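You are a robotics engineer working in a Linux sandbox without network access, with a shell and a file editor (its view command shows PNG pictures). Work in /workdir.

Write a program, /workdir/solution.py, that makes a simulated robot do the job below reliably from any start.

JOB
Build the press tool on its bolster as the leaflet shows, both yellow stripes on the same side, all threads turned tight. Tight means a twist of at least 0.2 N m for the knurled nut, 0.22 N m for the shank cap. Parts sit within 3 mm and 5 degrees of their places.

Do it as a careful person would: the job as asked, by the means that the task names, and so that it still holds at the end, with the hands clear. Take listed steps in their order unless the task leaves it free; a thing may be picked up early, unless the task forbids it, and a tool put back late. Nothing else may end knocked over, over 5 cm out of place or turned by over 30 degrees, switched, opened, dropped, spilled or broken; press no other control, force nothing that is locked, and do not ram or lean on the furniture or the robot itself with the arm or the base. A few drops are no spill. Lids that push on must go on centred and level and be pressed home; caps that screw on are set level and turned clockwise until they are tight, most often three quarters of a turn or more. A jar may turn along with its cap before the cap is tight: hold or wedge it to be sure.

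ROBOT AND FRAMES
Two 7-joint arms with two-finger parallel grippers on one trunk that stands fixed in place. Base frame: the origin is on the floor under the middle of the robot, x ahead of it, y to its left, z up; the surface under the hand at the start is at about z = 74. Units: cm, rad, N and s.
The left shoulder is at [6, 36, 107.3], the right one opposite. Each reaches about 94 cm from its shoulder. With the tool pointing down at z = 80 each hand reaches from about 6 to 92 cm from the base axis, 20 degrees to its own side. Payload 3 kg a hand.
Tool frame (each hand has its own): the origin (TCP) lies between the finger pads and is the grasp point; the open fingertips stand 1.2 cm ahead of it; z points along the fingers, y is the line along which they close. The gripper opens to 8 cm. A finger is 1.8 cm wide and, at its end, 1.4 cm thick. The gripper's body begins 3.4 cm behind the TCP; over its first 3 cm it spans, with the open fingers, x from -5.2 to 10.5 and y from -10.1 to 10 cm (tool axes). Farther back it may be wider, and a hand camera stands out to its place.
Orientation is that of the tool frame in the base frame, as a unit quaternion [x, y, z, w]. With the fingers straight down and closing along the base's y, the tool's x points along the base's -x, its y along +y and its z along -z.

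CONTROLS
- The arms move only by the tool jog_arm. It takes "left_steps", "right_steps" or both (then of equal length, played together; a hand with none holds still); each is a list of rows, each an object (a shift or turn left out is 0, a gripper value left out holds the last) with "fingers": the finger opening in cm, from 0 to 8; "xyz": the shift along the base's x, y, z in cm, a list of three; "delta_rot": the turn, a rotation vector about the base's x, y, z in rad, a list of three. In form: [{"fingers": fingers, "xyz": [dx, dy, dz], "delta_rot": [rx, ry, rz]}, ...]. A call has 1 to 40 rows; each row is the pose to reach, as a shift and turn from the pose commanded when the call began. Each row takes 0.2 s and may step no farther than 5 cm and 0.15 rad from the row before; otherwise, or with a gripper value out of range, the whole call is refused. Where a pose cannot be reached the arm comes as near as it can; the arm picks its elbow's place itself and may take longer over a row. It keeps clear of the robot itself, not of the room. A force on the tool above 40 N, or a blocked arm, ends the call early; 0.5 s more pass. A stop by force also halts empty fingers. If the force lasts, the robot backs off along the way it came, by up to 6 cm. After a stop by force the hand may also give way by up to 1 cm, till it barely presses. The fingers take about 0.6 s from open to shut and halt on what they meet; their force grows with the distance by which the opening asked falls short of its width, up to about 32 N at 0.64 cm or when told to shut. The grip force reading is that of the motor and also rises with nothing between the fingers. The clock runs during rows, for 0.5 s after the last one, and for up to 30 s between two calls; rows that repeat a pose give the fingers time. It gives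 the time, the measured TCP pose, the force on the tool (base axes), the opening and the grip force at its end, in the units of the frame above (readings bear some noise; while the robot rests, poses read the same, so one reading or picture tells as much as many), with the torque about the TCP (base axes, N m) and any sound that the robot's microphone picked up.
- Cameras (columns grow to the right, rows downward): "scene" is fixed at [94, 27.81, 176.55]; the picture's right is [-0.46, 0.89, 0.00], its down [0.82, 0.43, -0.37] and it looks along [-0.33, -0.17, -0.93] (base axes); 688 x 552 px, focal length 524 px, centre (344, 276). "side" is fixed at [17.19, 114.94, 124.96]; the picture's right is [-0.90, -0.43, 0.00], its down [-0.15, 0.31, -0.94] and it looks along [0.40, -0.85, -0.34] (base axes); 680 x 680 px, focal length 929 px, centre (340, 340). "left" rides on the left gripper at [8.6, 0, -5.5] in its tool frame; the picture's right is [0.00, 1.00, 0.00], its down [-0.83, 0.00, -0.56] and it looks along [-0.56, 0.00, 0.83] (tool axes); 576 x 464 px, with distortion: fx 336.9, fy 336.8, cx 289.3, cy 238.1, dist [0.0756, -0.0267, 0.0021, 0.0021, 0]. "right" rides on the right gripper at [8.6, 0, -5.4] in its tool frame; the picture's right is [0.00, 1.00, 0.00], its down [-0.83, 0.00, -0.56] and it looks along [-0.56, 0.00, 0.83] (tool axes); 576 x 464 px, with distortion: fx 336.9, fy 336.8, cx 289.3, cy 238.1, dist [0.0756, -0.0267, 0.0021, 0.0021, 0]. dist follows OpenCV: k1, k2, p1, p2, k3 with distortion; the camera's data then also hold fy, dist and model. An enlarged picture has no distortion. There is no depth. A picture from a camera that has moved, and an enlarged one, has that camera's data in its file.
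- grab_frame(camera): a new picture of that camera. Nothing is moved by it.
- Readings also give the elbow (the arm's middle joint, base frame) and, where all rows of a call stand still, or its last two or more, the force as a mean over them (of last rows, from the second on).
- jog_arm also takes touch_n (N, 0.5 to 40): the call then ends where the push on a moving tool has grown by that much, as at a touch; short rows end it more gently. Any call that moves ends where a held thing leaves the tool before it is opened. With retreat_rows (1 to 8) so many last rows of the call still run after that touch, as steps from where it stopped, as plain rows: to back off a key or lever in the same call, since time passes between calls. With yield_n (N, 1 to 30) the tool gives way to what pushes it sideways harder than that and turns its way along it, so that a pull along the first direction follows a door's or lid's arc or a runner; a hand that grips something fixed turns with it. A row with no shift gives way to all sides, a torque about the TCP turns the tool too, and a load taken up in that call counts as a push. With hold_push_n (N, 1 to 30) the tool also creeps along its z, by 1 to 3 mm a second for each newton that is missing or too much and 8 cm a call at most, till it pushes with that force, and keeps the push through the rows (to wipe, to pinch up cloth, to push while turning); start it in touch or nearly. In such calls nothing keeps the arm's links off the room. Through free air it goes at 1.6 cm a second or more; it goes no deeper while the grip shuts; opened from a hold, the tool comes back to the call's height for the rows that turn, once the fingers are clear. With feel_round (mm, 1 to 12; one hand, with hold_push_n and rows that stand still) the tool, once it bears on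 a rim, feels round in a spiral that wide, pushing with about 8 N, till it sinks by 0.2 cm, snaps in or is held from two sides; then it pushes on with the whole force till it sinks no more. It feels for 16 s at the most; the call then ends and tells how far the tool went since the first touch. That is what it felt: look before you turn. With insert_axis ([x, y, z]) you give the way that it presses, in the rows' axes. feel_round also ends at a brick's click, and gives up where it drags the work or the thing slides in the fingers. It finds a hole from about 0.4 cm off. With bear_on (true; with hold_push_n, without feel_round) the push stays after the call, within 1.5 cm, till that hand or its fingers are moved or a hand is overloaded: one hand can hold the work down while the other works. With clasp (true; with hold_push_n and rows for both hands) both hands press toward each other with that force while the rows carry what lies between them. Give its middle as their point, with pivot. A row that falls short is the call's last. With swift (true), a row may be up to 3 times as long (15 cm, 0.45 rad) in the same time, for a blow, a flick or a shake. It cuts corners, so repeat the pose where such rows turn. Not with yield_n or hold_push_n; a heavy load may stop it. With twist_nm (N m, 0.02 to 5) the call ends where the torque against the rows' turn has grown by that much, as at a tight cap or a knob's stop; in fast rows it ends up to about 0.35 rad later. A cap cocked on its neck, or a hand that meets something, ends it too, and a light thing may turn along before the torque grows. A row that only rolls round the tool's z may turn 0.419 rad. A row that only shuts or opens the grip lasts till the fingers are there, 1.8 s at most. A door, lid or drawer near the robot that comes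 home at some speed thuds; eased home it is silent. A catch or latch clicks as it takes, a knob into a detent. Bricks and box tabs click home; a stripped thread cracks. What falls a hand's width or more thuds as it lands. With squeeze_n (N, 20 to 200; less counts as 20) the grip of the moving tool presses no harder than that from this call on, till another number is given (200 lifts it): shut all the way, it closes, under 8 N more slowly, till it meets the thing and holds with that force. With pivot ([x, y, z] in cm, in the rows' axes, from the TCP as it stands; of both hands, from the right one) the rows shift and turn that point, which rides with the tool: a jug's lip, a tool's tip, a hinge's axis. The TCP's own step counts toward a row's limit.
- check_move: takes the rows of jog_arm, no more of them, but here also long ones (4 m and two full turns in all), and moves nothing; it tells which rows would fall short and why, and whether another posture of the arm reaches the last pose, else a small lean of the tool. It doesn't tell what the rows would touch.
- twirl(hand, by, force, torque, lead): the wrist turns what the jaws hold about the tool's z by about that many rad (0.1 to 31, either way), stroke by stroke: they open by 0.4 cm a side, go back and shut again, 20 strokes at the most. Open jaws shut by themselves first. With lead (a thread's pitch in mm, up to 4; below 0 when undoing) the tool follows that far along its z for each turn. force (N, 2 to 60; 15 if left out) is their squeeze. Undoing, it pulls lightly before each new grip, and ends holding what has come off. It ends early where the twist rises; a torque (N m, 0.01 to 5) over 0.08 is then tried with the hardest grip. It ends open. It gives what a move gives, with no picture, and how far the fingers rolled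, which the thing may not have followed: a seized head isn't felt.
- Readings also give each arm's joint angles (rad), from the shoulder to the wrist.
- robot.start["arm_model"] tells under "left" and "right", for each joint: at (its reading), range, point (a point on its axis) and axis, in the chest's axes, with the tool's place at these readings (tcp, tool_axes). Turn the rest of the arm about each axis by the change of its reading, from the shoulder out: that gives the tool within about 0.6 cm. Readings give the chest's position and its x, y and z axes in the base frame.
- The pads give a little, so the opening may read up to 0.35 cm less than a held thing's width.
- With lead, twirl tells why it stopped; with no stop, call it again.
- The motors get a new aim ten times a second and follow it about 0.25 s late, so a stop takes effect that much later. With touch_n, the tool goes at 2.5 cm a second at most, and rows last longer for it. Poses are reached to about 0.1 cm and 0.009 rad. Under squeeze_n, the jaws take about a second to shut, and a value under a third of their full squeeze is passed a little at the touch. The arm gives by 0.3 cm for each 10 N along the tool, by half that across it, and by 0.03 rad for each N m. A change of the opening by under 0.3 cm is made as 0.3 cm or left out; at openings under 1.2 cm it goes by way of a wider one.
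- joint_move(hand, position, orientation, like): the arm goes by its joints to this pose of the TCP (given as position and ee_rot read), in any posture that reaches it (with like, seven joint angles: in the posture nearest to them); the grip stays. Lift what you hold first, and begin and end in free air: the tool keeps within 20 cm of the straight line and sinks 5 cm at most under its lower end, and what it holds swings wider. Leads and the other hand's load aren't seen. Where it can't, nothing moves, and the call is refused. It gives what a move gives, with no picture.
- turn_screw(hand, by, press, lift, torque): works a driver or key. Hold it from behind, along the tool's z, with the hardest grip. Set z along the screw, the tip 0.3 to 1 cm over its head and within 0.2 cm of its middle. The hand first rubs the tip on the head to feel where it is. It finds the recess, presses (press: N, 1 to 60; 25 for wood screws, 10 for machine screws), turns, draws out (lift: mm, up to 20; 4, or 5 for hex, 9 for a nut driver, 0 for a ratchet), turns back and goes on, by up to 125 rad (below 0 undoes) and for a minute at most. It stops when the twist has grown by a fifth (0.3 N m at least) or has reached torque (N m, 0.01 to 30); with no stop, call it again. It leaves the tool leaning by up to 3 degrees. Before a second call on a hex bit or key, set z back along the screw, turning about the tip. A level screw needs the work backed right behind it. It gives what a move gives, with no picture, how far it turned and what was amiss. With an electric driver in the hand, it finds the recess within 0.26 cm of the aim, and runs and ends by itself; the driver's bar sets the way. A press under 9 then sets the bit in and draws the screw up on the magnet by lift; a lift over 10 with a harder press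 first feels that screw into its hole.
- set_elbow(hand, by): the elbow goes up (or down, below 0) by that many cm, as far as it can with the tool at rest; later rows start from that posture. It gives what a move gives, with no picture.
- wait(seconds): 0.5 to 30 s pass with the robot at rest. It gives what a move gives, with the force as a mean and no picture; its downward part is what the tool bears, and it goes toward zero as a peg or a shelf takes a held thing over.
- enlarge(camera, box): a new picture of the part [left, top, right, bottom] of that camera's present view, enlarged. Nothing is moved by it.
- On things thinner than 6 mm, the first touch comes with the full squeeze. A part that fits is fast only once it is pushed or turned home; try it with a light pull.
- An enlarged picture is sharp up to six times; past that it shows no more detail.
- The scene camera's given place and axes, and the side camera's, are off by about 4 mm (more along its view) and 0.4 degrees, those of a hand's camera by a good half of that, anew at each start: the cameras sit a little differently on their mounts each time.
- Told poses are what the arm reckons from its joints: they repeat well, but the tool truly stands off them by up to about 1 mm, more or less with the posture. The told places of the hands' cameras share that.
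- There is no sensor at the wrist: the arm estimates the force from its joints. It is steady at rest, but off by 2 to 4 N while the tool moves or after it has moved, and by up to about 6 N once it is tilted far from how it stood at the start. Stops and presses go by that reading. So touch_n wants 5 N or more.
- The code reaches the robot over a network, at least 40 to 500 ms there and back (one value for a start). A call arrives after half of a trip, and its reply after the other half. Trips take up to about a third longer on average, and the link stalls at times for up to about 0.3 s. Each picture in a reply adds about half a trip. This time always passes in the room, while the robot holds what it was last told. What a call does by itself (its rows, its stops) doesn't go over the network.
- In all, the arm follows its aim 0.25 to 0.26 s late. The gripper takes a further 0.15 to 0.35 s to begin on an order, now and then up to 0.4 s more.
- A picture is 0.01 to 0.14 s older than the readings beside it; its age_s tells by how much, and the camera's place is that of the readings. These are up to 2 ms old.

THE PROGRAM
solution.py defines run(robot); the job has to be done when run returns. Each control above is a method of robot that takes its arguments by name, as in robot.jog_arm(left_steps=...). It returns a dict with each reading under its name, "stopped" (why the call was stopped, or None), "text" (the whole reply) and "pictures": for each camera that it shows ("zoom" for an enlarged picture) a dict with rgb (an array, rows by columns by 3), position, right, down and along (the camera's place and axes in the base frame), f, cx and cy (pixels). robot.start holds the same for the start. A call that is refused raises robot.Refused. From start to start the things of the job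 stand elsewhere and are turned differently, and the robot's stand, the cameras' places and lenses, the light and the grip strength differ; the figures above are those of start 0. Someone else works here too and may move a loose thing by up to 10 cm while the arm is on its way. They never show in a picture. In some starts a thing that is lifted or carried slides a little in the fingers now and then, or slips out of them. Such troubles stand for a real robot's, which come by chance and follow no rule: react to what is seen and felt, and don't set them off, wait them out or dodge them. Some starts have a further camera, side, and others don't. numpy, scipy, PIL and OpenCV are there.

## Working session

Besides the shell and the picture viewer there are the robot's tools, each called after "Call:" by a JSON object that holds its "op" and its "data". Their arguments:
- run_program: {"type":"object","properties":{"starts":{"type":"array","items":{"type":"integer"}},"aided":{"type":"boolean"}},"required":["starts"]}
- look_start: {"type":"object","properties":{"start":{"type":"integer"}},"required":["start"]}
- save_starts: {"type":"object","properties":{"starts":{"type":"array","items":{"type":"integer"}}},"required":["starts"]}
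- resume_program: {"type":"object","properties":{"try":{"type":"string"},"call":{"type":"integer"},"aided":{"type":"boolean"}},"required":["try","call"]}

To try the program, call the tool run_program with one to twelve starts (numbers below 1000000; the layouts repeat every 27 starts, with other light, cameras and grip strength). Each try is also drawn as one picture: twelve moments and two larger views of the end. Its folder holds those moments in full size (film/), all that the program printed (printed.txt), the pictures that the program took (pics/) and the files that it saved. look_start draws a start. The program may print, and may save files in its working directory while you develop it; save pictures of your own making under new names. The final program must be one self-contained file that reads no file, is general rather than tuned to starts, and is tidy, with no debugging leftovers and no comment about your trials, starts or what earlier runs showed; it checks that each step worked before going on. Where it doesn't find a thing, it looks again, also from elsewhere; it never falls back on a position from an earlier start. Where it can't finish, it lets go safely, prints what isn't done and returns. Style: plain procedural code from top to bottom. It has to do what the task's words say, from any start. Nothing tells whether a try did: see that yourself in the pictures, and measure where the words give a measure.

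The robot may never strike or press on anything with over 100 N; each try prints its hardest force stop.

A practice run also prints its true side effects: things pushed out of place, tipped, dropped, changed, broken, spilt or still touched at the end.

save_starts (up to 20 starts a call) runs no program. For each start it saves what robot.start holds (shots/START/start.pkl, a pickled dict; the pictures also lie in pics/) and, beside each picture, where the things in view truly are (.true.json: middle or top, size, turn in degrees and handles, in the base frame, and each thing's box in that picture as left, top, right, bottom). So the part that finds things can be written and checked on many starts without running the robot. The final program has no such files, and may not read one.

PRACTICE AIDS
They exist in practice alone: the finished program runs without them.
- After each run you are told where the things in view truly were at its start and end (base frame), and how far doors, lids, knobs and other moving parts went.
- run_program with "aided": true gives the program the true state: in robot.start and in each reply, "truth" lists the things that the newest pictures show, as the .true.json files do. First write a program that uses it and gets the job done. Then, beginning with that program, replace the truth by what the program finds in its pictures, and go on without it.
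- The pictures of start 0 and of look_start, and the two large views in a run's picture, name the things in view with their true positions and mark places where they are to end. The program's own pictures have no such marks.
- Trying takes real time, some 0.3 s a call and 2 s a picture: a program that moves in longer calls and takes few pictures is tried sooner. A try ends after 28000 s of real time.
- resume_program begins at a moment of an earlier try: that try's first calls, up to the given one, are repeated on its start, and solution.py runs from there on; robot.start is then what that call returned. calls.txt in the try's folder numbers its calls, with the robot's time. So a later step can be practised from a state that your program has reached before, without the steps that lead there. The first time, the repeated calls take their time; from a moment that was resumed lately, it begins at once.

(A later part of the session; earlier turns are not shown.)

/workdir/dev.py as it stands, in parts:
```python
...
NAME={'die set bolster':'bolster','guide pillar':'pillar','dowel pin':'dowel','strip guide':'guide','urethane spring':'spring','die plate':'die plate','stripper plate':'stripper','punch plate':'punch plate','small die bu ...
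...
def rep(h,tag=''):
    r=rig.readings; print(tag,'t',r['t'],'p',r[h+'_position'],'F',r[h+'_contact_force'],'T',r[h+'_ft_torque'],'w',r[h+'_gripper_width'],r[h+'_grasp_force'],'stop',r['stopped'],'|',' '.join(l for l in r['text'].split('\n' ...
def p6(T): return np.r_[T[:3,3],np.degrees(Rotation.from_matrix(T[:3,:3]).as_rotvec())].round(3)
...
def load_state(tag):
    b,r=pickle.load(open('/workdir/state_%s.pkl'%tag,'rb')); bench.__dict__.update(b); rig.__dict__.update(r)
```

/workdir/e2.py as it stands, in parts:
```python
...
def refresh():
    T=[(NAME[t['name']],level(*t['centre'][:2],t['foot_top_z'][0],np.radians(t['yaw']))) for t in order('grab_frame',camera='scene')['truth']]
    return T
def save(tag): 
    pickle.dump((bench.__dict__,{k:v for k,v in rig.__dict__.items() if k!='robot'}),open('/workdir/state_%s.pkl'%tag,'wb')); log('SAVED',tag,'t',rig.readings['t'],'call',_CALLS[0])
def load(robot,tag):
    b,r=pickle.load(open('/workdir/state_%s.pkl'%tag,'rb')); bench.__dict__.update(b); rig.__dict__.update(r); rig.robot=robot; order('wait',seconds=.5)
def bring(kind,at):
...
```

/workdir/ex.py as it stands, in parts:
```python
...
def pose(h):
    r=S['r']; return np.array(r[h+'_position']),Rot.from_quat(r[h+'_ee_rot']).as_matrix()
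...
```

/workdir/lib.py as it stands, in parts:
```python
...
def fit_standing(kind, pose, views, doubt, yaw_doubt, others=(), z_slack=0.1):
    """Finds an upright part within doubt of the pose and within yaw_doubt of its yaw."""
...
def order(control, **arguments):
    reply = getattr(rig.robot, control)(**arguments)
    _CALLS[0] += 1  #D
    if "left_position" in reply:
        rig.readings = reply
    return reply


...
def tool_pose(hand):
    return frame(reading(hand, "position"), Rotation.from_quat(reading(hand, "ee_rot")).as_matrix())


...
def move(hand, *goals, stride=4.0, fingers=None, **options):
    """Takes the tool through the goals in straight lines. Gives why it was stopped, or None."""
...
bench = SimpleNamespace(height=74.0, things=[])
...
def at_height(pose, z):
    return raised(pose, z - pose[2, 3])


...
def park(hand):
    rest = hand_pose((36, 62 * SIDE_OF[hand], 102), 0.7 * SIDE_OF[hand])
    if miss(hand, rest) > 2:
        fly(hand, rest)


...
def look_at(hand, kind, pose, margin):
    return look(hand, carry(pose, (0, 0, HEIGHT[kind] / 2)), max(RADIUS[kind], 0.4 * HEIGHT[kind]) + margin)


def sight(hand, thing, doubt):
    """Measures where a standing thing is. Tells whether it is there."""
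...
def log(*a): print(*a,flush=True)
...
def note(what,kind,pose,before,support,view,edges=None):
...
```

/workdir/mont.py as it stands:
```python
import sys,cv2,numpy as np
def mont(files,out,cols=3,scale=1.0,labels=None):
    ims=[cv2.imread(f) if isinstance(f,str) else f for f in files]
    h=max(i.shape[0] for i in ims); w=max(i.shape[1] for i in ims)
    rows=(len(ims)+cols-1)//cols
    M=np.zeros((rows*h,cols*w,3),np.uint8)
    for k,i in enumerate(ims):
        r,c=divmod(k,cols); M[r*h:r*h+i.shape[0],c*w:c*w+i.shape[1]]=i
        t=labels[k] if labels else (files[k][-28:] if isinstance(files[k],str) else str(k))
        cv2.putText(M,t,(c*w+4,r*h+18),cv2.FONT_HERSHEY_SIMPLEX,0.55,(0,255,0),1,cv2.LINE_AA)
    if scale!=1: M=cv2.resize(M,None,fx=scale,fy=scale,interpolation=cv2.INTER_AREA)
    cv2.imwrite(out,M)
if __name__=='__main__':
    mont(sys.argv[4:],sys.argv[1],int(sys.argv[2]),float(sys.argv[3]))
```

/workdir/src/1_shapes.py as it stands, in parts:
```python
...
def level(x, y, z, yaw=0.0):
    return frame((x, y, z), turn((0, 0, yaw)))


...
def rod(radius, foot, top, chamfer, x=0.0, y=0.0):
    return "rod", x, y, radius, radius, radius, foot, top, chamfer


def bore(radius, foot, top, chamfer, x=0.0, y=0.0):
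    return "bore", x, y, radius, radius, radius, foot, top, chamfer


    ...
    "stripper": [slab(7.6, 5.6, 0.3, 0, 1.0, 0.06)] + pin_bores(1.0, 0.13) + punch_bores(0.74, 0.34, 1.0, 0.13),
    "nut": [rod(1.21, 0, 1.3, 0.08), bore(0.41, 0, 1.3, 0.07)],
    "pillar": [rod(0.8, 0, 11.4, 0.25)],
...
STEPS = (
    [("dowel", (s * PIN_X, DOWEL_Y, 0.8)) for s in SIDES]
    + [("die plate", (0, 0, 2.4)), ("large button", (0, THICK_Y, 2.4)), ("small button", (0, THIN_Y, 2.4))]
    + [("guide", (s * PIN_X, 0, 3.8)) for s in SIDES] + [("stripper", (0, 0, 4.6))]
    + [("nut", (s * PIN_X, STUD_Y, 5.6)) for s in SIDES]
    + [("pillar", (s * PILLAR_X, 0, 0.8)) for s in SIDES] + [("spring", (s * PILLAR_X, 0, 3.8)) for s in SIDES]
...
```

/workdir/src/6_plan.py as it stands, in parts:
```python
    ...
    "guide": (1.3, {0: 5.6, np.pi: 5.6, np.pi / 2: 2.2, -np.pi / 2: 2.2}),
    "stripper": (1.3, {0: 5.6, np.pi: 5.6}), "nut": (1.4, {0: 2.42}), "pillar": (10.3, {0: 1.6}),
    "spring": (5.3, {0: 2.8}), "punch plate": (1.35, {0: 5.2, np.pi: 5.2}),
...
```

```bash
cd /workdir && cat src/7_handle.py e2.py e3.py dbg.py dev.py build.py
```

```text
# ---------------------------------------------------------------- handling the parts

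# How far over its place a part first meets what it goes on or into.
ENTRY = {"dowel": 1.6, "die plate": 4.6, "large button": 1.4, "small button": 1.4, "guide": 3.2, "stripper": 2.4,
         "nut": 1.4, "pillar": 3.0, "spring": 8.4, "punch plate": 3.4, "thick punch": 7.0, "thin punch": 7.0, "cap": 2.0}
# How far over its place the fingers have to let it go.
LET_GO = {"large button": 0.85, "small button": 0.85}
TOUCH = 7.0


def at_height(pose, z):
    return raised(pose, z - pose[2, 3])


def ceiling():
    return max(thing.pose[2, 3] + HEIGHT[thing.kind] for thing in bench.things)


def others_than(thing):
    return [other for other in bench.things if other is not thing]


def fly(hand, goal, hanging=TIP, fingers=None):
    """Goes up, across over all that stands on the bench, and down to the goal."""
    here, safe = tool_pose(hand), ceiling() + hanging + 2.5
    if here[2, 3] < safe - 0.5:
        stopped = move(hand, at_height(here, safe), stride=2.5)
        if stopped:
            return stopped
    return move(hand, at_height(goal, max(safe, goal[2, 3])), fingers=fingers) or (
        goal[2, 3] < safe and move(hand, goal, stride=2.5))


def park(hand):
    rest = hand_pose((36, 62 * SIDE_OF[hand], 102), 0.7 * SIDE_OF[hand])
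    if miss(hand, rest) > 2:
        fly(hand, rest)


def use(hand):
    """Gets the other hand out of the way."""
    park(HANDS[hand == "left"])


def finger_shapes(hand, tool):
    half = reading(hand, "gripper_width") / 2
    return [([slab(1.9, 1.5, 0.01, -0.7, TIP + 0.05, 0, 0, side * (half + 0.72)),
              slab(2.2, 2.2, 0.01, -3.4, -0.6, 0, 0, side * (half + 1.75))], tool) for side in SIDES]


def shapes_near(pose, things, reach=22):
    return [(SHAPES[thing.kind], thing.pose) for thing in things if norm(thing.pose[:2, 3] - pose[:2, 3]) < reach]


def look_at(hand, kind, pose, margin):
    return look(hand, carry(pose, (0, 0, HEIGHT[kind] / 2)), max(RADIUS[kind], 0.4 * HEIGHT[kind]) + margin)


def sight(hand, thing, doubt):
    """Measures where a standing thing is. Tells whether it is there."""
    view = look_at(hand, thing.kind, thing.pose, doubt + 0.3)
    others = shapes_near(thing.pose, others_than(thing)) + finger_shapes(hand, view.tool)
    pose, support = fit_standing(thing.kind, thing.pose, [view], doubt, min(0.15, doubt / 8), others, z_slack=0.02)
    note("sight", thing.kind, pose, thing.pose, support, view)  #D
    if support > 0.4:
        thing.pose = level(*pose[:2, 3], thing.pose[2, 3], yaw_of(pose))
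    return support > 0.4


def sight_assembly(hand, held=(), doubt=0.5):
    """Measures where the bolster and the parts on it are. Tells whether they are there."""
    base = bench.bolster.pose
    view = look(hand, carry(base, (0, 0, 4)), 9)
    built = [thing for thing in bench.things if thing.done]
    shapes = [(SHAPES[thing.kind], thing.pose) for thing in built]
    hiding = shapes_near(base, [thing for thing in bench.things if not thing.done]) + finger_shapes(hand, view.tool)
    hiding += [(SHAPES[kind], view.tool @ pose) for kind, pose in held]
    points, directions = [], []
    for shape, pose in shapes:
        edges = visible_edges(shape, pose, view, hiding + [other for other in shapes if other[1] is not pose])
        points.append(carry(inv(base) @ pose, edges[0]))
        directions.append(edges[1] @ (inv(base) @ pose)[:3, :3].T)
    edges = np.vstack(points), np.vstack(directions)
    tries = [(base @ level(0, 0, 0, yaw), edges) for yaw in span(doubt / 12, 0.012)]
    found = search(view, tries, grid(span(doubt, 0.08), span(doubt, 0.08), [0]), 0.08)[0][1]
    for reach in (0.15, 0.1):
        found, support = settle([(view, edges)], found, frame(found[:3, 3]), [1, 1, 0.05, 0.002, 0.002, 0.1], reach)
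    note("assembly", "bolster", found, base, support, view, edges)  #D
    if support > 0.4:
        found = level(*found[:3, 3], yaw_of(found))
        for thing in built:
            thing.pose = found @ inv(base) @ thing.pose
    return support > 0.4


def sight_held(hand, kind, held):
    """Measures how a part lies in the fingers, where it may have slid or turned. Gives None if it isn't seen."""
    view = look_at(hand, kind, tool_pose(hand) @ held, 0.9)
    shape, fingers, step = SHAPES[kind], finger_shapes(hand, view.tool), 0.05
    edges = visible_edges(shape, view.tool @ held, view, fingers)
    lever = max(RADIUS[kind], norm(held[:3, 3]))
    tries = [(view.tool @ frame(rotation=turn((0, pitch, 0))) @ held, edges) for pitch in span(0.25, 1.5 * step / lever)]
    upright = (view.tool @ held)[:3, :3] @ turn((0, 0, -yaw_of(held)))
    fits = []
    for sideways in (0.0, 0.8):
        shifts = grid(span(sideways, step), [0], span(1.2, step))
        axes = frame(view.tool[:3, 3], np.c_[np.cross(view.tool[:3, 1], upright[:, 2]), view.tool[:3, 1], upright[:, 2]])
        pose = search(view, tries, shifts @ axes[:3, :3].T, step)[0][1]
        for reach in (0.1, 0.06):
            edges = visible_edges(shape, pose, view, fingers)
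            pose, support = settle([(view, edges)], pose, axes, [sideways + 1e-4, 0.03, 0.2, 0.01, 0.05, 0.01], reach)
        note("held", kind, pose, view.tool @ held, support, view, edges)  #D
        fits.append((support - 0.15 * sideways, pose))
    support, pose = max(fits, key=lambda fit: fit[0])
    return inv(view.tool) @ pose if support > 0.3 else None


def push_down(hand, z, force, idle):
    """Presses the tool down to the height z with at most that force, giving way to what pushes it sideways.
    idle is the force that it reads in free air. Gives how far it stays short."""
    for _ in range(60):
        felt, short = reading(hand, "contact_force") - idle, tool_pose(hand)[2, 3] - z
        log("   push", tool_pose(hand)[:3, 3], felt, "short %.2f" % short)  #D
        if short < 0.02 or felt[2] > force:
            break
        step = np.r_[0.008 * felt[:2], -0.18]
        if order("jog_arm", **{f"{hand}_steps": [{"xyz": step.tolist()}]})["stopped"]:
            break
    return short


def take(thing, plan):
    """Picks a thing up as planned. Gives its pose in the tool's frame, or None."""
    hand, grip = plan.hand, inv(thing.pose) @ plan.take
    use(hand)
    fly(hand, at_height(plan.take, max(ceiling() + TIP + 2.5, plan.take[2, 3] + 6)), fingers=8)
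    if not sight(hand, thing, 1.5):
        return None
    move(hand, at_height(thing.pose @ grip, tool_pose(hand)[2, 3]), fingers=min(8, plan.width + 2 * PLAY))
    over = at_height(thing.pose @ grip, thing.pose[2, 3] + HEIGHT[thing.kind] + TIP + 1.0)
    if move(hand, over, touch_n=TOUCH) or not sight(hand, thing, 0.4):
        return None
    if move(hand, thing.pose @ grip, stride=0.5, touch_n=TOUCH):
        return None
    held = inv(tool_pose(hand)) @ thing.pose
    set_fingers(hand, 0)
    rep(hand, "gripped %s %s" % (thing.kind, miss(hand, thing.pose @ grip)))  #D
    held = shifted(held, (0, -carry(held, (0, 0, grip[2, 3]))[1], 0))
    move(hand, raised(tool_pose(hand), 3), stride=0.6)
    rep(hand, "lifted")  #D
    if abs(reading(hand, "gripper_width") - plan.width) > 0.4:
        return None
    bench.things = others_than(thing)
    return held


def tool_for(kind, goal, held, like):
    """The tool pose that brings the held part to the goal; a round part keeps the tool's yaw like the given one."""
    if kind in ROUND:
        goal = goal @ level(0, 0, 0, yaw_of(inv(goal) @ like @ held))
    return goal @ inv(held)


def line_up(hand, kind, held, goal):
    """Corrects the tool until the held part's foot is over the goal."""
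    for _ in range(4):
        move(hand, goal, stride=1.0)
        corners = [(0, 0, 0)] if kind in ROUND else [(side * 0.7 * RADIUS[kind], 0, 0) for side in SIDES]
        error = carry(tool_pose(hand) @ held, corners) - carry(goal @ held, corners)
        log("   line up", error[:, :2].ravel())  #D
        if norm(error[:, :2], axis=1).max() < 0.055:
            break
NAME={'die set bolster':'bolster','guide pillar':'pillar','dowel pin':'dowel','strip guide':'guide','urethane spring':'spring','die plate':'die plate','stripper plate':'stripper','punch plate':'punch plate','small die button':'small button','large die button':'large button','thin punch':'thin punch','thick punch':'thick punch'}
import pickle
def from_truth(things):
    bench.things=[SimpleNamespace(kind=NAME[t['name']],pose=level(*t['centre'][:2],t['foot_top_z'][0],np.radians(t['yaw'])),done=False) for t in things]
    p=[t.pose for t in bench.things if t.kind=='thick punch'][0]
    bench.things.append(SimpleNamespace(kind='rack',pose=p@level(-10,0,-.8),done=False))
    bench.bolster=[t for t in bench.things if t.kind=='bolster'][0]; bench.bolster.done=True
def refresh():
    T=[(NAME[t['name']],level(*t['centre'][:2],t['foot_top_z'][0],np.radians(t['yaw']))) for t in order('grab_frame',camera='scene')['truth']]
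    return T
def save(tag): 
    pickle.dump((bench.__dict__,{k:v for k,v in rig.__dict__.items() if k!='robot'}),open('/workdir/state_%s.pkl'%tag,'wb')); log('SAVED',tag,'t',rig.readings['t'],'call',_CALLS[0])
def load(robot,tag):
    b,r=pickle.load(open('/workdir/state_%s.pkl'%tag,'rb')); bench.__dict__.update(b); rig.__dict__.update(r); rig.robot=robot; order('wait',seconds=.5)
def bring(kind,at):
    seat=bench.bolster.pose@level(*at); goal=raised(seat,LET_GO.get(kind,0))
    for k in range(3):
        plans=[(plan_carry(kind,t.pose,goal,others_than(t),kind in THREADED),t) for t in bench.things if t.kind==kind and not t.done]
        plan,th=min(plans,key=lambda x:x[0].cost if x[0] else 1e9); h=plan.hand
        log('==',kind,h,'tilt %.0f cost %.1f'%(np.degrees(plan.tilt),plan.cost))
        held=take(th,plan)
        if held is not None: break
        move(h,at_height(tool_pose(h),92)); park(h)
        T=[T for k,T in refresh() if k==kind]; th.pose=min(T,key=lambda T:norm(T[:3,3]-th.pose[:3,3])); log('moved to',p6(th.pose))
    hang=GRIPS[kind][0]+.5
    fly(h,raised(tool_for(kind,seat,held,plan.put),ENTRY[kind]+2),hang); rep(h,'hover')
    held=sight_held(h,kind,held); sight_assembly(h,[(kind,held)])
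    seat=bench.bolster.pose@level(*at); g=tool_for(kind,seat,held,plan.put)
    line_up(h,kind,held,raised(g,ENTRY[kind]+.5))
    idle=reading(h,'contact_force')
    s=move(h,raised(g,LET_GO.get(kind,0)),stride=.5,touch_n=TOUCH); rep(h,'down'); log('   over seat',(tool_pose(h)@held)[:3,3]-seat[:3,3])
    push_down(h,g[2,3]+LET_GO.get(kind,0),22 if kind not in THREADED else 6,idle)
    th.pose=seat; th.done=True; bench.things.append(th)
    return h,held,g,plan,th
def leave(h,plan):
    set_fingers(h,min(8,plan.width+2*PLAY)); move(h,raised(tool_pose(h),5),stride=1)
def press(h,g,n=30,tag=''):
    r=order('jog_arm',**{h+'_steps':[{}]*12},hold_push_n=n); rep(h,'press '+tag); log('   over seat',tool_pose(h)[:3,3]-g[:3,3])

def press_home(h,th,width):
    set_fingers(h,0); top=hand_pose(carry(th.pose,(0,0,HEIGHT[th.kind]+TIP)),lean_and_yaw(h,tool_pose(h))[1])
    line_up(h,'dowel',np.eye(4),raised(top,1.3)); idle=reading(h,'contact_force')
    move(h,raised(top,-.1),stride=.5,touch_n=TOUCH); rep(h,'touch'); push_down(h,top[2,3]-.2,29,idle); move(h,raised(top,5))
def run(robot):
    load(robot,'a')
    init={'guide':[(58.3,20.9,89),(67.1,50.6,121)],'stripper':[(52.6,-9.2,-141)]}
    for t in bench.things:
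        if t.kind in init: x,y,a=init[t.kind].pop(); t.pose=level(x,y,74,np.radians(a)); t.done=False
    pass
    for kind,at in STEPS[5:8]:
        h,held,g,plan,th=bring(kind,at)
        leave(h,plan)
    save('a2')
    h,held,g,plan,th=bring(*STEPS[8]); pickle.dump((h,held,g,plan),open('/workdir/nut.pkl','wb')); save('b')
    r=order('twirl',hand=h,by=6.28,force=15,torque=.25,lead=1.25); rep(h,'twirl'); log(r['text'])
# ---- dev hooks
import time as _time
np.set_printoptions(precision=3,suppress=True,linewidth=200)
_N=[0]; _CALLS=[0]; _T0=_time.time()
def log(*a): print(*a,flush=True)
def rep(h,tag=''):
    r=rig.readings; log(tag,h[0],'t',r['t'],'p',r[h+'_position'],'F',r[h+'_contact_force'],'Tz',r[h+'_ft_torque'][2],'w',r[h+'_gripper_width'],r[h+'_grasp_force'],'|',' '.join(l for l in r['text'].split('\n') if not l.startswith(('left','right','chest','t:')))[:260].replace('; the commanded pose now lies on the row\'s line, as far along as the tool got','').replace('the force on the tool changed by as much as was asked','TOUCH'))
def p6(T): return np.r_[T[:3,3],np.degrees(Rotation.from_matrix(T[:3,:3]).as_rotvec())].round(2)
def note(what,kind,pose,before,support,view,edges=None):
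    _N[0]+=1; log('[%d] %s %s'%(_N[0],what,kind),np.r_[pose[:3,3],np.degrees(yaw_of(pose))].round(2),'d',np.r_[pose[:3,3]-before[:3,3],np.degrees(turn_between(before,pose))].round(2),'q %.2f'%support,'rt %.0f'%(_time.time()-_T0))
    im=view.rgb[:,:,::-1].copy()
    if edges is None: edges=visible_edges(SHAPES[kind],pose,view)
    if len(edges[0]):
        for u in project(view,carry(pose,edges[0])):
            if np.abs(u).max()<3000: cv2.circle(im,tuple(int(v) for v in u*16),16,(0,0,255),-1,cv2.LINE_AA,4)
    cv2.imwrite('n%03d.jpg'%_N[0],im)
    import pickle; d={k:v for k,v in view.__dict__.items() if k not in ('rgb','tones')}; d['jpg']=cv2.imencode('.jpg',view.rgb,[1,97,cv2.IMWRITE_JPEG_SAMPLING_FACTOR,cv2.IMWRITE_JPEG_SAMPLING_FACTOR_444])[1]
    pickle.dump(dict(what=what,kind=kind,pose=pose,before=before,q=support,view=d,things=[(t.kind,t.pose,t.done) for t in bench.things],readings={k:v for k,v in rig.readings.items() if k not in('pictures','truth')}),open('n%03d.pkl'%_N[0],'wb'))
"""dev helpers (not part of the final program)"""
from lib import *
import lib,pickle,os
np.set_printoptions(precision=3,suppress=True,linewidth=200)
NAME={'die set bolster':'bolster','guide pillar':'pillar','dowel pin':'dowel','strip guide':'guide','urethane spring':'spring','die plate':'die plate','stripper plate':'stripper','punch plate':'punch plate','small die button':'small button','large die button':'large button','thin punch':'thin punch','thick punch':'thick punch'}
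def parse(things): return [(NAME.get(t['name'],t['name']),level(*t['centre'][:2],t['foot_top_z'][0],np.radians(t['yaw']))) for t in things]
def rep(h,tag=''):
    r=rig.readings; print(tag,'t',r['t'],'p',r[h+'_position'],'F',r[h+'_contact_force'],'T',r[h+'_ft_torque'],'w',r[h+'_gripper_width'],r[h+'_grasp_force'],'stop',r['stopped'],'|',' '.join(l for l in r['text'].split('\n') if not l.startswith(('left','right','chest','t:'))))
def p6(T): return np.r_[T[:3,3],np.degrees(Rotation.from_matrix(T[:3,:3]).as_rotvec())].round(3)
def draw(view,items,name=None):
    im=view.rgb[:,:,::-1].copy()
    for shape,T in items:
        P=visible_edges(shape,T,view,[o for o in items if o[1] is not T])[0]
        if len(P):
            for u in project(view,carry(T,P)): 
                if np.abs(u).max()<3000: cv2.circle(im,tuple(int(v) for v in u*16),16,(0,0,255),-1,cv2.LINE_AA,4)
    if name: cv2.imwrite(name,im)
    return im
import json
def saved_truth(s):
    T={}
    for c in ('scene','left','right','side'):
        f=f'/workdir/shots/{s}/pics/000_{c}.true.json'
        if os.path.exists(f):
            for t in json.load(open(f))['things']: T[t['name'],tuple(t['centre'])]=t
    return parse(T.values())
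def fake(s):
    class R: start=pickle.load(open(f'/workdir/shots/{s}/start.pkl','rb'))
    set_up(R); return R
def things_from(W):
    L=[SimpleNamespace(kind=k,pose=T,done=False) for k,T in W]
    p=[T for k,T in W if k=='thick punch'][0]
    L.append(SimpleNamespace(kind='rack',pose=p@level(-10,0,-.8),done=False)); return L
def load_view(run,n,hand):
    j=json.load(open(f'/workdir/runs/{run}/pics/{n:03d}_zoom.json')); j['rgb']=cv2.imread(f'/workdir/runs/{run}/pics/{n:03d}_zoom.png')[:,:,::-1].copy()
    v=as_view(j,rig.correction[hand]); v.tool=v.camera@inv(rig.mount[hand]@rig.correction[hand]); return v
def load_state(tag):
    b,r=pickle.load(open('/workdir/state_%s.pkl'%tag,'rb')); bench.__dict__.update(b); rig.__dict__.update(r)
import glob,sys,re
src=''.join(open(f).read() for f in sorted(glob.glob('/workdir/src/[0-9]*.py')))
dbg=open('/workdir/dbg.py').read()
i=src.rindex('\n\n# ------',0,src.index('def turn('))
open('/workdir/lib.py','w').write(src+'\n\n'+dbg)
if len(sys.argv)>1:
    if sys.argv[1]=='final': out=''.join(l for l in src.splitlines(True) if not l.rstrip().endswith('#D'))
    else: out=src+'\n\n'+dbg+''.join('\n\n'+open(f).read() for f in sys.argv[1:] if f!='debug')
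    open('/workdir/solution.py','w').write(out)
```

```bash
cd /workdir && cat runs/017_start5/printed.txt | tail -30; ls runs/017_start5; python3 mont.py v/a.jpg 2 1 runs/017_start5/n016.jpg runs/017_start5/n017.jpg; python3 -c "
import json
for c in ('scene',):
    for t in json.load(open('shots/5/pics/000_%s.true.json'%c))['things']: print(t)
"
```

```text
[15] assembly bolster [ 68.8    6.33  73.97 -88.54] d [ 0.01 -0.12 -0.06  0.07 -0.01 -0.02] q 0.69 rt 147
   line up [ 0.001  0.014 -0.013  0.014]
down r t 447.4 p [68.87, 6.39, 79.92] F [-0.1, -1.0, -3.5] Tz 0.11 w 5.58 31.9 | stopped in row 6 (right hand): TOUCH
   over seat [0.078 0.007 0.028]
   push [68.87  6.39 79.92] [ 0.6 -1.   1.4] short 0.03
   push [68.88  6.4  79.92] [-0.6 -1.7  5.5] short 0.03
   push [68.87  6.4  79.92] [-1.6 -2.5  9.6] short 0.03
   push [68.88  6.4  79.92] [ 0.5 -1.  10.5] short 0.03
   push [68.88  6.4  79.92] [-1.9 -2.4 14.6] short 0.03
   push [68.88  6.4  79.92] [-2.6 -3.1 17.1] short 0.03
   push [68.88  6.41 79.91] [-2.9 -4.2 19.3] short 0.02
SAVED a2 t 456.5 call 81
== nut right tilt 0 cost 0.0
[16] sight nut [ 63.18 -24.4   74.01   0.  ] d [-0.77 -0.42  0.01  0.04  0.08 -0.  ] q 0.44 rt 212
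[17] sight nut [ 63.36 -24.19  74.04  -0.  ] d [ 0.18  0.22  0.04  0.04 -0.13 -0.  ] q 0.31 rt 216
Traceback (most recent call last):
  File "solution.py", line 898, in run
    h,held,g,plan,th=bring(*STEPS[8]); pickle.dump((h,held,g,plan),open('/workdir/nut.pkl','wb')); save('b')
                     ~~~~~^^^^^^^^^^^
  File "solution.py", line 866, in bring
    T=[T for k,T in refresh() if k==kind]; th.pose=min(T,key=lambda T:norm(T[:3,3]-th.pose[:3,3])); log('moved to',p6(th.pose))
                    ~~~~~~~^^
  File "solution.py", line 851, in refresh
    T=[(NAME[t['name']],level(*t['centre'][:2],t['foot_top_z'][0],np.radians(t['yaw']))) for t in order('grab_frame',camera='scene')['truth']]
        ~~~~^^^^^^^^^^^
KeyError: 'knurled nut'
calls.txt
film
film.png
n001.jpg
n001.pkl
n002.jpg
n002.pkl
n003.jpg
n003.pkl
n004.jpg
n004.pkl
n005.jpg
n005.pkl
n006.jpg
n006.pkl
n007.jpg
n007.pkl
n008.jpg
n008.pkl
n009.jpg
n009.pkl
n010.jpg
n010.pkl
n011.jpg
n011.pkl
n012.jpg
n012.pkl
n013.jpg
n013.pkl
n014.jpg
n014.pkl
n015.jpg
n015.pkl
n016.jpg
n016.pkl
n017.jpg
n017.pkl
pics
printed.txt
solution.py
{'name': 'die set bolster', 'centre': [68.8, 6.5, 77.5], 'size': [18.0, 9.0, 7.0], 'yaw': -89.0, 'tilt': 0, 'foot_top_z': [74.0, 81.0], 'box': [274, 241, 396, 350]}
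{'name': 'guide pillar', 'centre': [79.1, 38.8, 80.5], 'size': [1.6, 1.6, 11.4], 'yaw': -88.0, 'tilt': 0, 'foot_top_z': [74.8, 86.2], 'box': [457, 472, 480, 491]}
{'name': 'dowel pin', 'centre': [79.5, 30.0, 77.1], 'size': [1.0, 1.0, 4.6], 'yaw': -88.0, 'tilt': 0, 'foot_top_z': [74.8, 79.4], 'box': [410, 439, 419, 447]}
{'name': 'strip guide', 'centre': [58.3, 20.9, 74.4], 'size': [2.2, 5.6, 0.8], 'yaw': 89.0, 'tilt': 0, 'foot_top_z': [74.0, 74.8], 'box': [430, 282, 462, 317]}
{'name': 'urethane spring', 'centre': [57.2, -29.8, 76.5], 'size': [2.8, 2.8, 5.0], 'yaw': 68.0, 'tilt': 0, 'foot_top_z': [74.0, 79.0], 'box': [192, 92, 215, 120]}
{'name': 'guide pillar', 'centre': [79.3, 34.3, 80.5], 'size': [1.6, 1.6, 11.4], 'yaw': -88.0, 'tilt': 0, 'foot_top_z': [74.8, 86.2], 'box': [432, 454, 452, 471]}
{'name': 'dowel pin', 'centre': [79.6, 26.4, 77.1], 'size': [1.0, 1.0, 4.6], 'yaw': -88.0, 'tilt': 0, 'foot_top_z': [74.8, 79.4], 'box': [391, 425, 399, 433]}
{'name': 'strip guide', 'centre': [67.1, 50.6, 74.4], 'size': [2.2, 5.6, 0.8], 'yaw': 121.0, 'tilt': 0, 'foot_top_z': [74.0, 74.8], 'box': [560, 441, 577, 480]}
{'name': 'urethane spring', 'centre': [70.6, -8.2, 76.5], 'size': [2.8, 2.8, 5.0], 'yaw': -172.0, 'tilt': 0, 'foot_top_z': [74.0, 79.0], 'box': [244, 235, 265, 259]}
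{'name': 'die plate', 'centre': [54.0, 34.1, 74.7], 'size': [7.6, 5.6, 1.4], 'yaw': 107.0, 'tilt': 0, 'foot_top_z': [74.0, 75.4], 'box': [501, 306, 558, 353]}
{'name': 'stripper plate', 'centre': [52.6, -9.2, 74.5], 'size': [7.6, 5.6, 1.0], 'yaw': -141.0, 'tilt': 0, 'foot_top_z': [74.0, 75.0], 'box': [302, 139, 337, 185]}
{'name': 'punch plate', 'centre': [80.0, -15.0, 75.4], 'size': [17.2, 5.2, 2.8], 'yaw': -85.0, 'tilt': 0, 'foot_top_z': [74.0, 76.8], 'box': [135, 230, 237, 309]}
{'name': 'small die button', 'centre': [72.0, 35.7, 74.7], 'size': [1.4, 1.4, 1.4], 'yaw': -137.0, 'tilt': 0, 'foot_top_z': [74.0, 75.4], 'box': [466, 421, 477, 431]}
{'name': 'thin punch', 'centre': [79.8, 22.8, 78.7], 'size': [1.2, 1.2, 7.8], 'yaw': -88.0, 'tilt': 0, 'foot_top_z': [74.8, 82.6], 'box': [372, 411, 381, 420]}
{'name': 'large die button', 'centre': [72.1, 43.5, 74.7], 'size': [2.2, 2.2, 1.4], 'yaw': 94.0, 'tilt': 0, 'foot_top_z': [74.0, 75.4], 'box': [504, 450, 521, 466]}
{'name': 'thick punch', 'centre': [79.9, 18.8, 78.7], 'size': [1.9, 1.9, 7.8], 'yaw': -88.0, 'tilt': 0, 'foot_top_z': [74.8, 82.6], 'box': [347, 392, 361, 406]}
```

View /workdir/v/a.jpg

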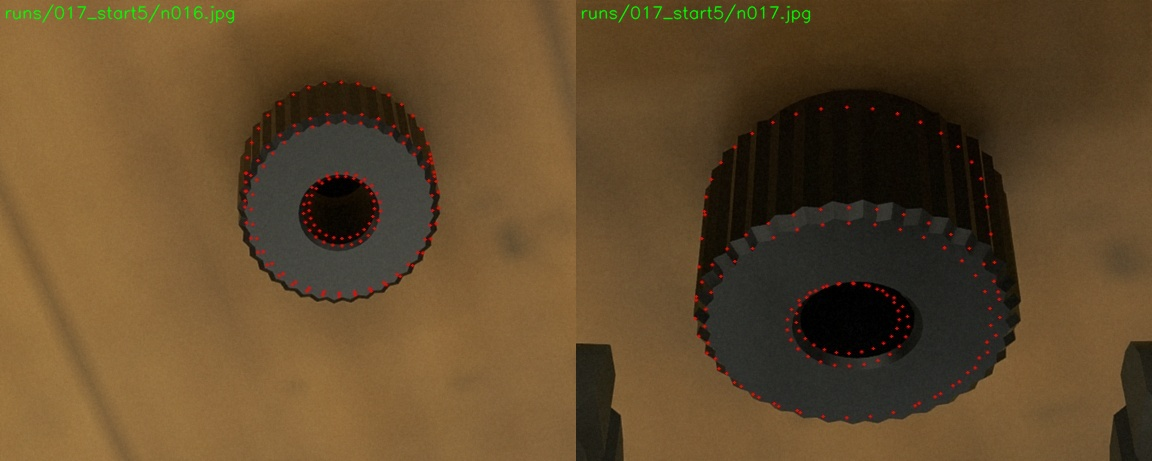

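```bash
cd /workdir && cat >> dev.py <<'E'
def load_note(f):
    d=pickle.load(open(f,'rb')); v=d['view']; rgb=cv2.imdecode(v.pop('jpg'),1)
    v=SimpleNamespace(**v); v.rgb=rgb; v.tones=cv2.GaussianBlur(20*np.sqrt(rgb.astype(np.float32)+8),(0,0),.8); d['view']=v
    return SimpleNamespace(**d)
NAME.update({'knurled nut':'nut','shank cap':'cap'})
E
python3 build.py && cat > t_nut.py <<'E'
from dev import *
N=[load_note('runs/017_start5/n%03d.pkl'%i) for i in (16,17)]
for i,n in enumerate(N):
    im=(255*(n.view.rgb/255.)**.55).astype(np.uint8)[:,:,::-1]
    cv2.imwrite('v/nut%d.png'%i,cv2.resize(im,None,fx=1.6,fy=1.6,interpolation=cv2.INTER_CUBIC))
    print(n.view.camera[:3,3], n.view.f)
E
python3 t_nut.py; python3 mont.py v/a.jpg 2 1 v/nut0.png v/nut1.png; grep -i -n "nut\|cap" runs/017_start5/calls.txt | head; ls runs/017_start5/pics | tail -5; cat runs/017_start5/pics/*scene*.true.json 2>/dev/null | head -c 1500
```

```text
[ 61.253 -32.485  95.434] 1706.7
[ 60.393 -32.775  83.175] 1464.0
368_zoom.png
372_zoom.json
372_zoom.png
375_scene.json
375_scene.png
```

View /workdir/v/a.jpg

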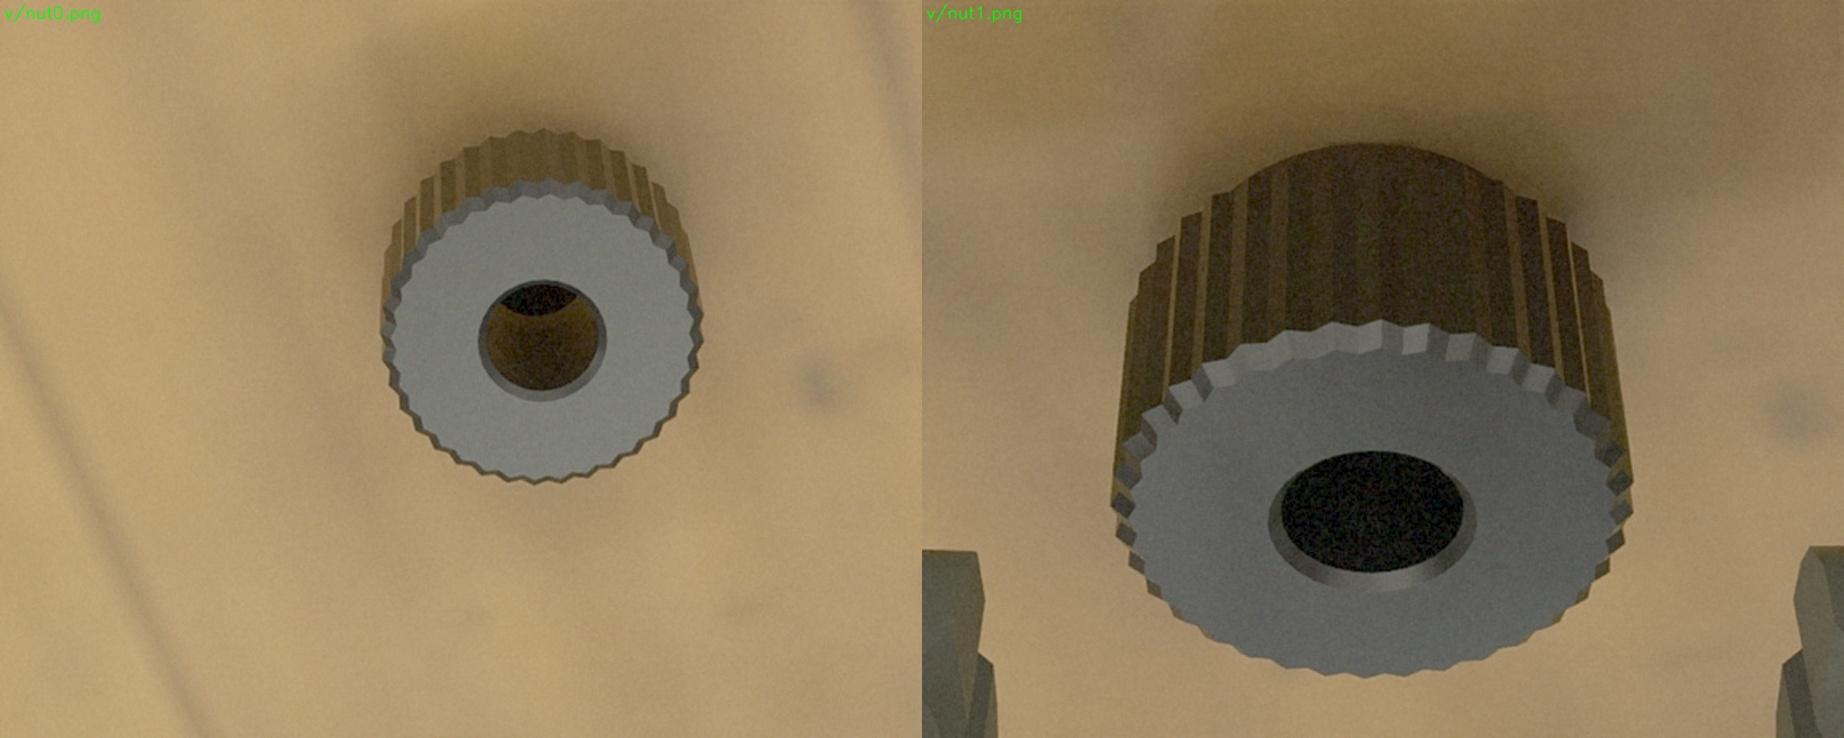

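```bash
cd /workdir && cat > t_nut.py <<'E'
from dev import *
from scipy.optimize import least_squares
N=[load_note('runs/017_start5/n%03d.pkl'%i) for i in (16,17)]
def ray(i,u,v):
    V=N[i].view; p=(np.array([u-922*i,v])+.5)/1.6-.5
    return V.camera[:3,3],V.camera[:3,:3]@np.r_[(p-V.centre)/V.f,1]
def at(i,u,v,z): o,d=ray(i,u,v); return o+d*(z-o[2])/d[2]
hole=[(0,478,340),(0,607,340),(0,542,279),(0,542,402),(1,1268,520),(1,1477,520),(1,1372,591),(1,1372,451)]
f=lambda p:[norm(at(*h,p[2])[:2]-p[:2])-p[3] for h in hole]
r=least_squares(f,[63.2,-24.4,75.6,.5]); print(r.x,np.array(f(r.x))); c=r.x
def rad(pts,z): return np.array([norm(at(*h,z)[:2]-c[:2]) for h in pts])
for dz in (0,.05,.1): print('inner',dz,rad([(1,1281,512),(1,1463,512),(1,1372,573),(0,486,335),(0,599,335),(0,542,391)],c[2]-dz))
print('top face tips',rad([(1,1402,352),(1,1365,678),(1,1131,511),(0,547,194),(0,533,481),(0,394,335)],c[2]))
for dz in (.05,.1,.15): print('knurl tips',dz,rad([(1,1384,319),(1,1111,503),(1,1633,513),(0,545,179),(0,382,335),(0,704,340)],c[2]-dz))
for z in (74.2,74.3,74.4,74.5): print('knurl foot',z,rad([(1,1248,180),(1,1504,181),(1,1157,243),(1,1572,243),(0,545,128),(0,463,147),(0,602,139)],z))
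for z in (74,74.05): print('collar',z,rad([(1,1380,143),(1,1290,159),(1,1470,162)],z))
E
python3 t_nut.py
```

```text
[ 63.178 -24.511  75.67    0.494] [ 0.012 -0.012  0.005  0.004 -0.012  0.013 -0.004 -0.005]
inner 0 [0.426 0.445 0.359 0.449 0.422 0.407]
inner 0.05 [0.421 0.443 0.419 0.446 0.424 0.429]
inner 0.1 [0.424 0.449 0.48  0.444 0.426 0.451]
top face tips [1.134 1.149 1.13  1.158 1.17  1.151]
knurl tips 0.05 [1.281 1.227 1.252 1.255 1.243 1.23 ]
knurl tips 0.1 [1.232 1.232 1.262 1.238 1.243 1.236]
knurl tips 0.15 [1.183 1.239 1.275 1.22  1.244 1.242]
knurl foot 74.2 [1.043 1.092 1.158 1.143 1.171 1.189 1.186]
knurl foot 74.3 [1.113 1.155 1.187 1.167 1.204 1.219 1.214]
knurl foot 74.4 [1.186 1.222 1.221 1.198 1.237 1.248 1.242]
knurl foot 74.5 [1.261 1.291 1.262 1.236 1.27  1.278 1.27 ]
collar 74 [0.928 0.908 0.959]
collar 74.05 [0.97  0.946 0.993]
```

```bash
cd /workdir && python3 - <<'E'
import re
s=open('src/1_shapes.py').read()
s=s.replace('''"nut": [rod(1.21, 0, 1.3, 0.08), bore(0.41, 0, 1.3, 0.07)],''','''"nut": [rod(0.95, 0, 0.5, 0.02), rod(1.215, 0.32, 1.6, 0.09), bore(0.43, 0, 1.6, 0.065)],''')
open('src/1_shapes.py','w').write(s)
s=open('e2.py').read()
s=s.replace("NAME={","NAME={'knurled nut':'nut','shank cap':'cap',")
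open('e2.py','w').write(s)
s=open('src/6_plan.py').read()
s=s.replace('"nut": (1.4, {0: 2.42})','"nut": (1.5, {0: 2.45})')
open('src/6_plan.py','w').write(s)
E
python3 build.py; cat > t_nut.py <<'E'
from dev import *
N=[load_note('runs/017_start5/n%03d.pkl'%i) for i in (16,17)]
for i,n in enumerate(N):
    p,q=fit_standing('nut',level(63.4,-24.3,74),[n.view],1.,0,z_slack=.05); print(p6(p),q)
load_state('a2')
for t in bench.things: print(t.kind,p6(t.pose),t.done)
E
python3 t_nut.py
cat > e3.py <<'E'
def run(robot):
    load(robot,'a2'); _CALLS[0]=318
    h,held,g,plan,th=bring(*STEPS[8]); pickle.dump((h,held,g,plan),open('/workdir/nut.pkl','wb')); save('b')
    for k in range(2):
        r=order('twirl',hand=h,by=6.28,force=15,torque=.25,lead=1.25); rep(h,'twirl'); log(r['text'])
        v=look_at(h,'nut',tool_pose(h)@held,2.5); p,q=fit_standing('nut',tool_pose(h)@held,[v],.3,0,z_slack=1); note('x','nut',p,th.pose,q,v)
E
python3 build.py e2.py e3.py
```

```text
[ 63.184 -24.566  74.201   0.048  -0.022   0.   ] 0.8279891368281012
[ 63.141 -24.604  74.159  -0.217   0.018  -0.   ] 0.6774486793620317
bolster [ 68.8     6.334  73.971   0.      0.    -88.537] True
pillar [ 79.1  38.8  74.8   0.    0.  -88. ] False
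spring [ 57.2 -29.8  74.    0.    0.   68. ] False
pillar [ 79.3  34.3  74.8   0.    0.  -88. ] False
spring [  70.6   -8.2   74.    -0.    -0.  -172. ] False
punch plate [ 80. -15.  74.   0.   0. -85.] False
thin punch [ 79.8  22.8  74.8   0.    0.  -88. ] False
thick punch [ 79.9  18.8  74.8   0.    0.  -88. ] False
rack [ 79.551  28.794  74.      0.      0.    -88.   ] False
nut [ 63.948 -23.981  74.      0.      0.      0.   ] False
nut [83.413  5.076 74.     0.     0.     0.   ] False
cap [ 67.422 -37.522  74.      0.      0.      0.   ] False
dowel [ 67.441   9.071  74.771   0.      0.    -88.537] True
dowel [ 67.624   3.473  74.771   0.      0.    -88.537] True
die plate [ 68.837   6.349  76.371   0.      0.    -88.573] True
large button [ 69.785   6.326  76.371   0.      0.    -88.537] True
small button [ 67.601   6.303  76.371   0.      0.    -88.537] True
guide [ 68.731   9.033  77.771   0.      0.    -88.537] True
guide [ 68.869   3.634  77.771   0.      0.    -88.537] True
stripper [ 68.8     6.334  78.571   0.      0.    -88.537] True
```

Call:
{"op": "resume_program", "data": {"try": "017_start5", "call": 317, "aided": true}}

```text
start 5: the program crashed; ended at 478 s after 13 calls; force stops 0; side effects: none; picture: runs/018_start5/film.png
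truly, at the start (base frame, cm): die set bolster middle [68.8, 6.5, 77.5], turned -89.0 degrees; guide pillar middle [79.1, 38.8, 80.5], turned -88.0 degrees; dowel pin middle [79.5, 30.0, 77.1], turned -88.0 degrees; strip guide middle [58.3, 20.9, 74.4], turned 89.0 degrees; urethane spring middle [57.2, -29.8, 76.5], turned 68.0 degrees; guide pillar middle [79.3, 34.3, 80.5], turned -88.0 degrees; dowel pin middle [79.6, 26.4, 77.1], turned -88.0 degrees; strip guide middle [67.1, 50.6, 74.4], turned 121.0 degrees; urethane spring middle [70.6, -8.2, 76.5], turned -172.0 degrees; die plate middle [54.0, 34.1, 74.7], turned 107.0 degrees; stripper plate middle [52.6, -9.2, 74.5], turned -141.0 degrees; punch plate middle [80.0, -15.0, 75.4], turned -85.0 degrees; small die button middle [72.0, 35.7, 74.7], turned -137.0 degrees; thin punch middle [79.8, 22.8, 78.7], turned -88.0 degrees; large die button middle [72.1, 43.5, 74.7], turned 94.0 degrees; thick punch middle [79.9, 18.8, 78.7], turned -88.0 degrees
truly, at the end (base frame, cm): die set bolster middle [68.8, 6.5, 77.5], turned -89.0 degrees; guide pillar middle [79.1, 38.8, 80.5], turned -88.0 degrees; dowel pin middle [67.1, 9.2, 77.1], turned -16.0 degrees; strip guide middle [68.8, 9.3, 78.2], turned -88.0 degrees; urethane spring middle [57.2, -29.8, 76.5], turned 68.0 degrees; guide pillar middle [79.3, 34.3, 80.5], turned -88.0 degrees; dowel pin middle [67.3, 3.8, 77.1], turned -49.0 degrees; strip guide middle [68.9, 3.8, 78.2], turned -89.0 degrees; urethane spring middle [70.6, -8.2, 76.5], turned -172.0 degrees; die plate middle [68.8, 6.5, 77.1], turned -89.0 degrees; stripper plate middle [68.8, 6.5, 79.1], turned -88.0 degrees; punch plate middle [80.0, -15.0, 75.4], turned -85.0 degrees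; thin punch middle [79.8, 22.8, 78.7], turned -88.0 degrees; large die button middle [69.7, 6.5, 77.1], turned 42.0 degrees; thick punch middle [79.9, 18.8, 78.7], turned -88.0 degrees; knurled nut middle [63.2, -24.3, 74.8], turned 62.0 degrees
== nut right tilt 0 cost 0.0
[1] sight nut [ 63.16 -24.53  74.04  -0.  ] d [-0.79 -0.55  0.04 -0.04  0.02 -0.  ] q 0.67 rt 190
[2] sight nut [ 63.2  -24.51  74.09  -0.  ] d [ 0.05  0.02  0.09  0.25 -0.02 -0.  ] q 0.65 rt 194
gripped nut 0.0787419917748055 r t 471.4 p [63.14, -24.48, 75.53] F [-0.7, -0.9, -2.6] Tz -0.07 w 2.41 32.3 | 
lifted r t 472.8 p [63.15, -24.51, 78.03] F [0.4, -1.2, -0.9] Tz -0.16 w 0.0 24.8 | stopped in row 5 (right hand): the held thing left the tool; the commanded pose is now the measured one
Traceback (most recent call last):
  File "solution.py", line 890, in run
    h,held,g,plan,th=bring(*STEPS[8]); pickle.dump((h,held,g,plan),open('/workdir/nut.pkl','wb')); save('b')
                     ~~~~~^^^^^^^^^^^
  File "solution.py", line 866, in bring
    T=[T for k,T in refresh() if k==kind]; th.pose=min(T,key=lambda T:norm(T[:3,3]-th.pose[:3,3])); log('moved to',p6(th.pose))
                                                   ~~~^^^^^^^^^^^^^^^^^^^^^^^^^^^^^^^^^^^^^^^^^^^^
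ValueError: min() iterable argument is empty
```

```bash
cd /workdir && python3 - <<'E'
s=open('e2.py').read()
s=s.replace("""        move(h,at_height(tool_pose(h),92)); park(h)
        T=[T for k,T in refresh() if k==kind]; th.pose=min(T,key=lambda T:norm(T[:3,3]-th.pose[:3,3])); log('moved to',p6(th.pose))
""","""        move(h,at_height(tool_pose(h),88),fingers=8)
        if sight(h,th,4): continue
        park(h)
        T=[T for k,T in refresh() if k==kind]; th.pose=min(T,key=lambda T:norm(T[:3,3]-th.pose[:3,3])); log('moved to',p6(th.pose))
""")
open('e2.py','w').write(s)
E
python3 build.py e2.py e3.py
```

```text
(no output)
```

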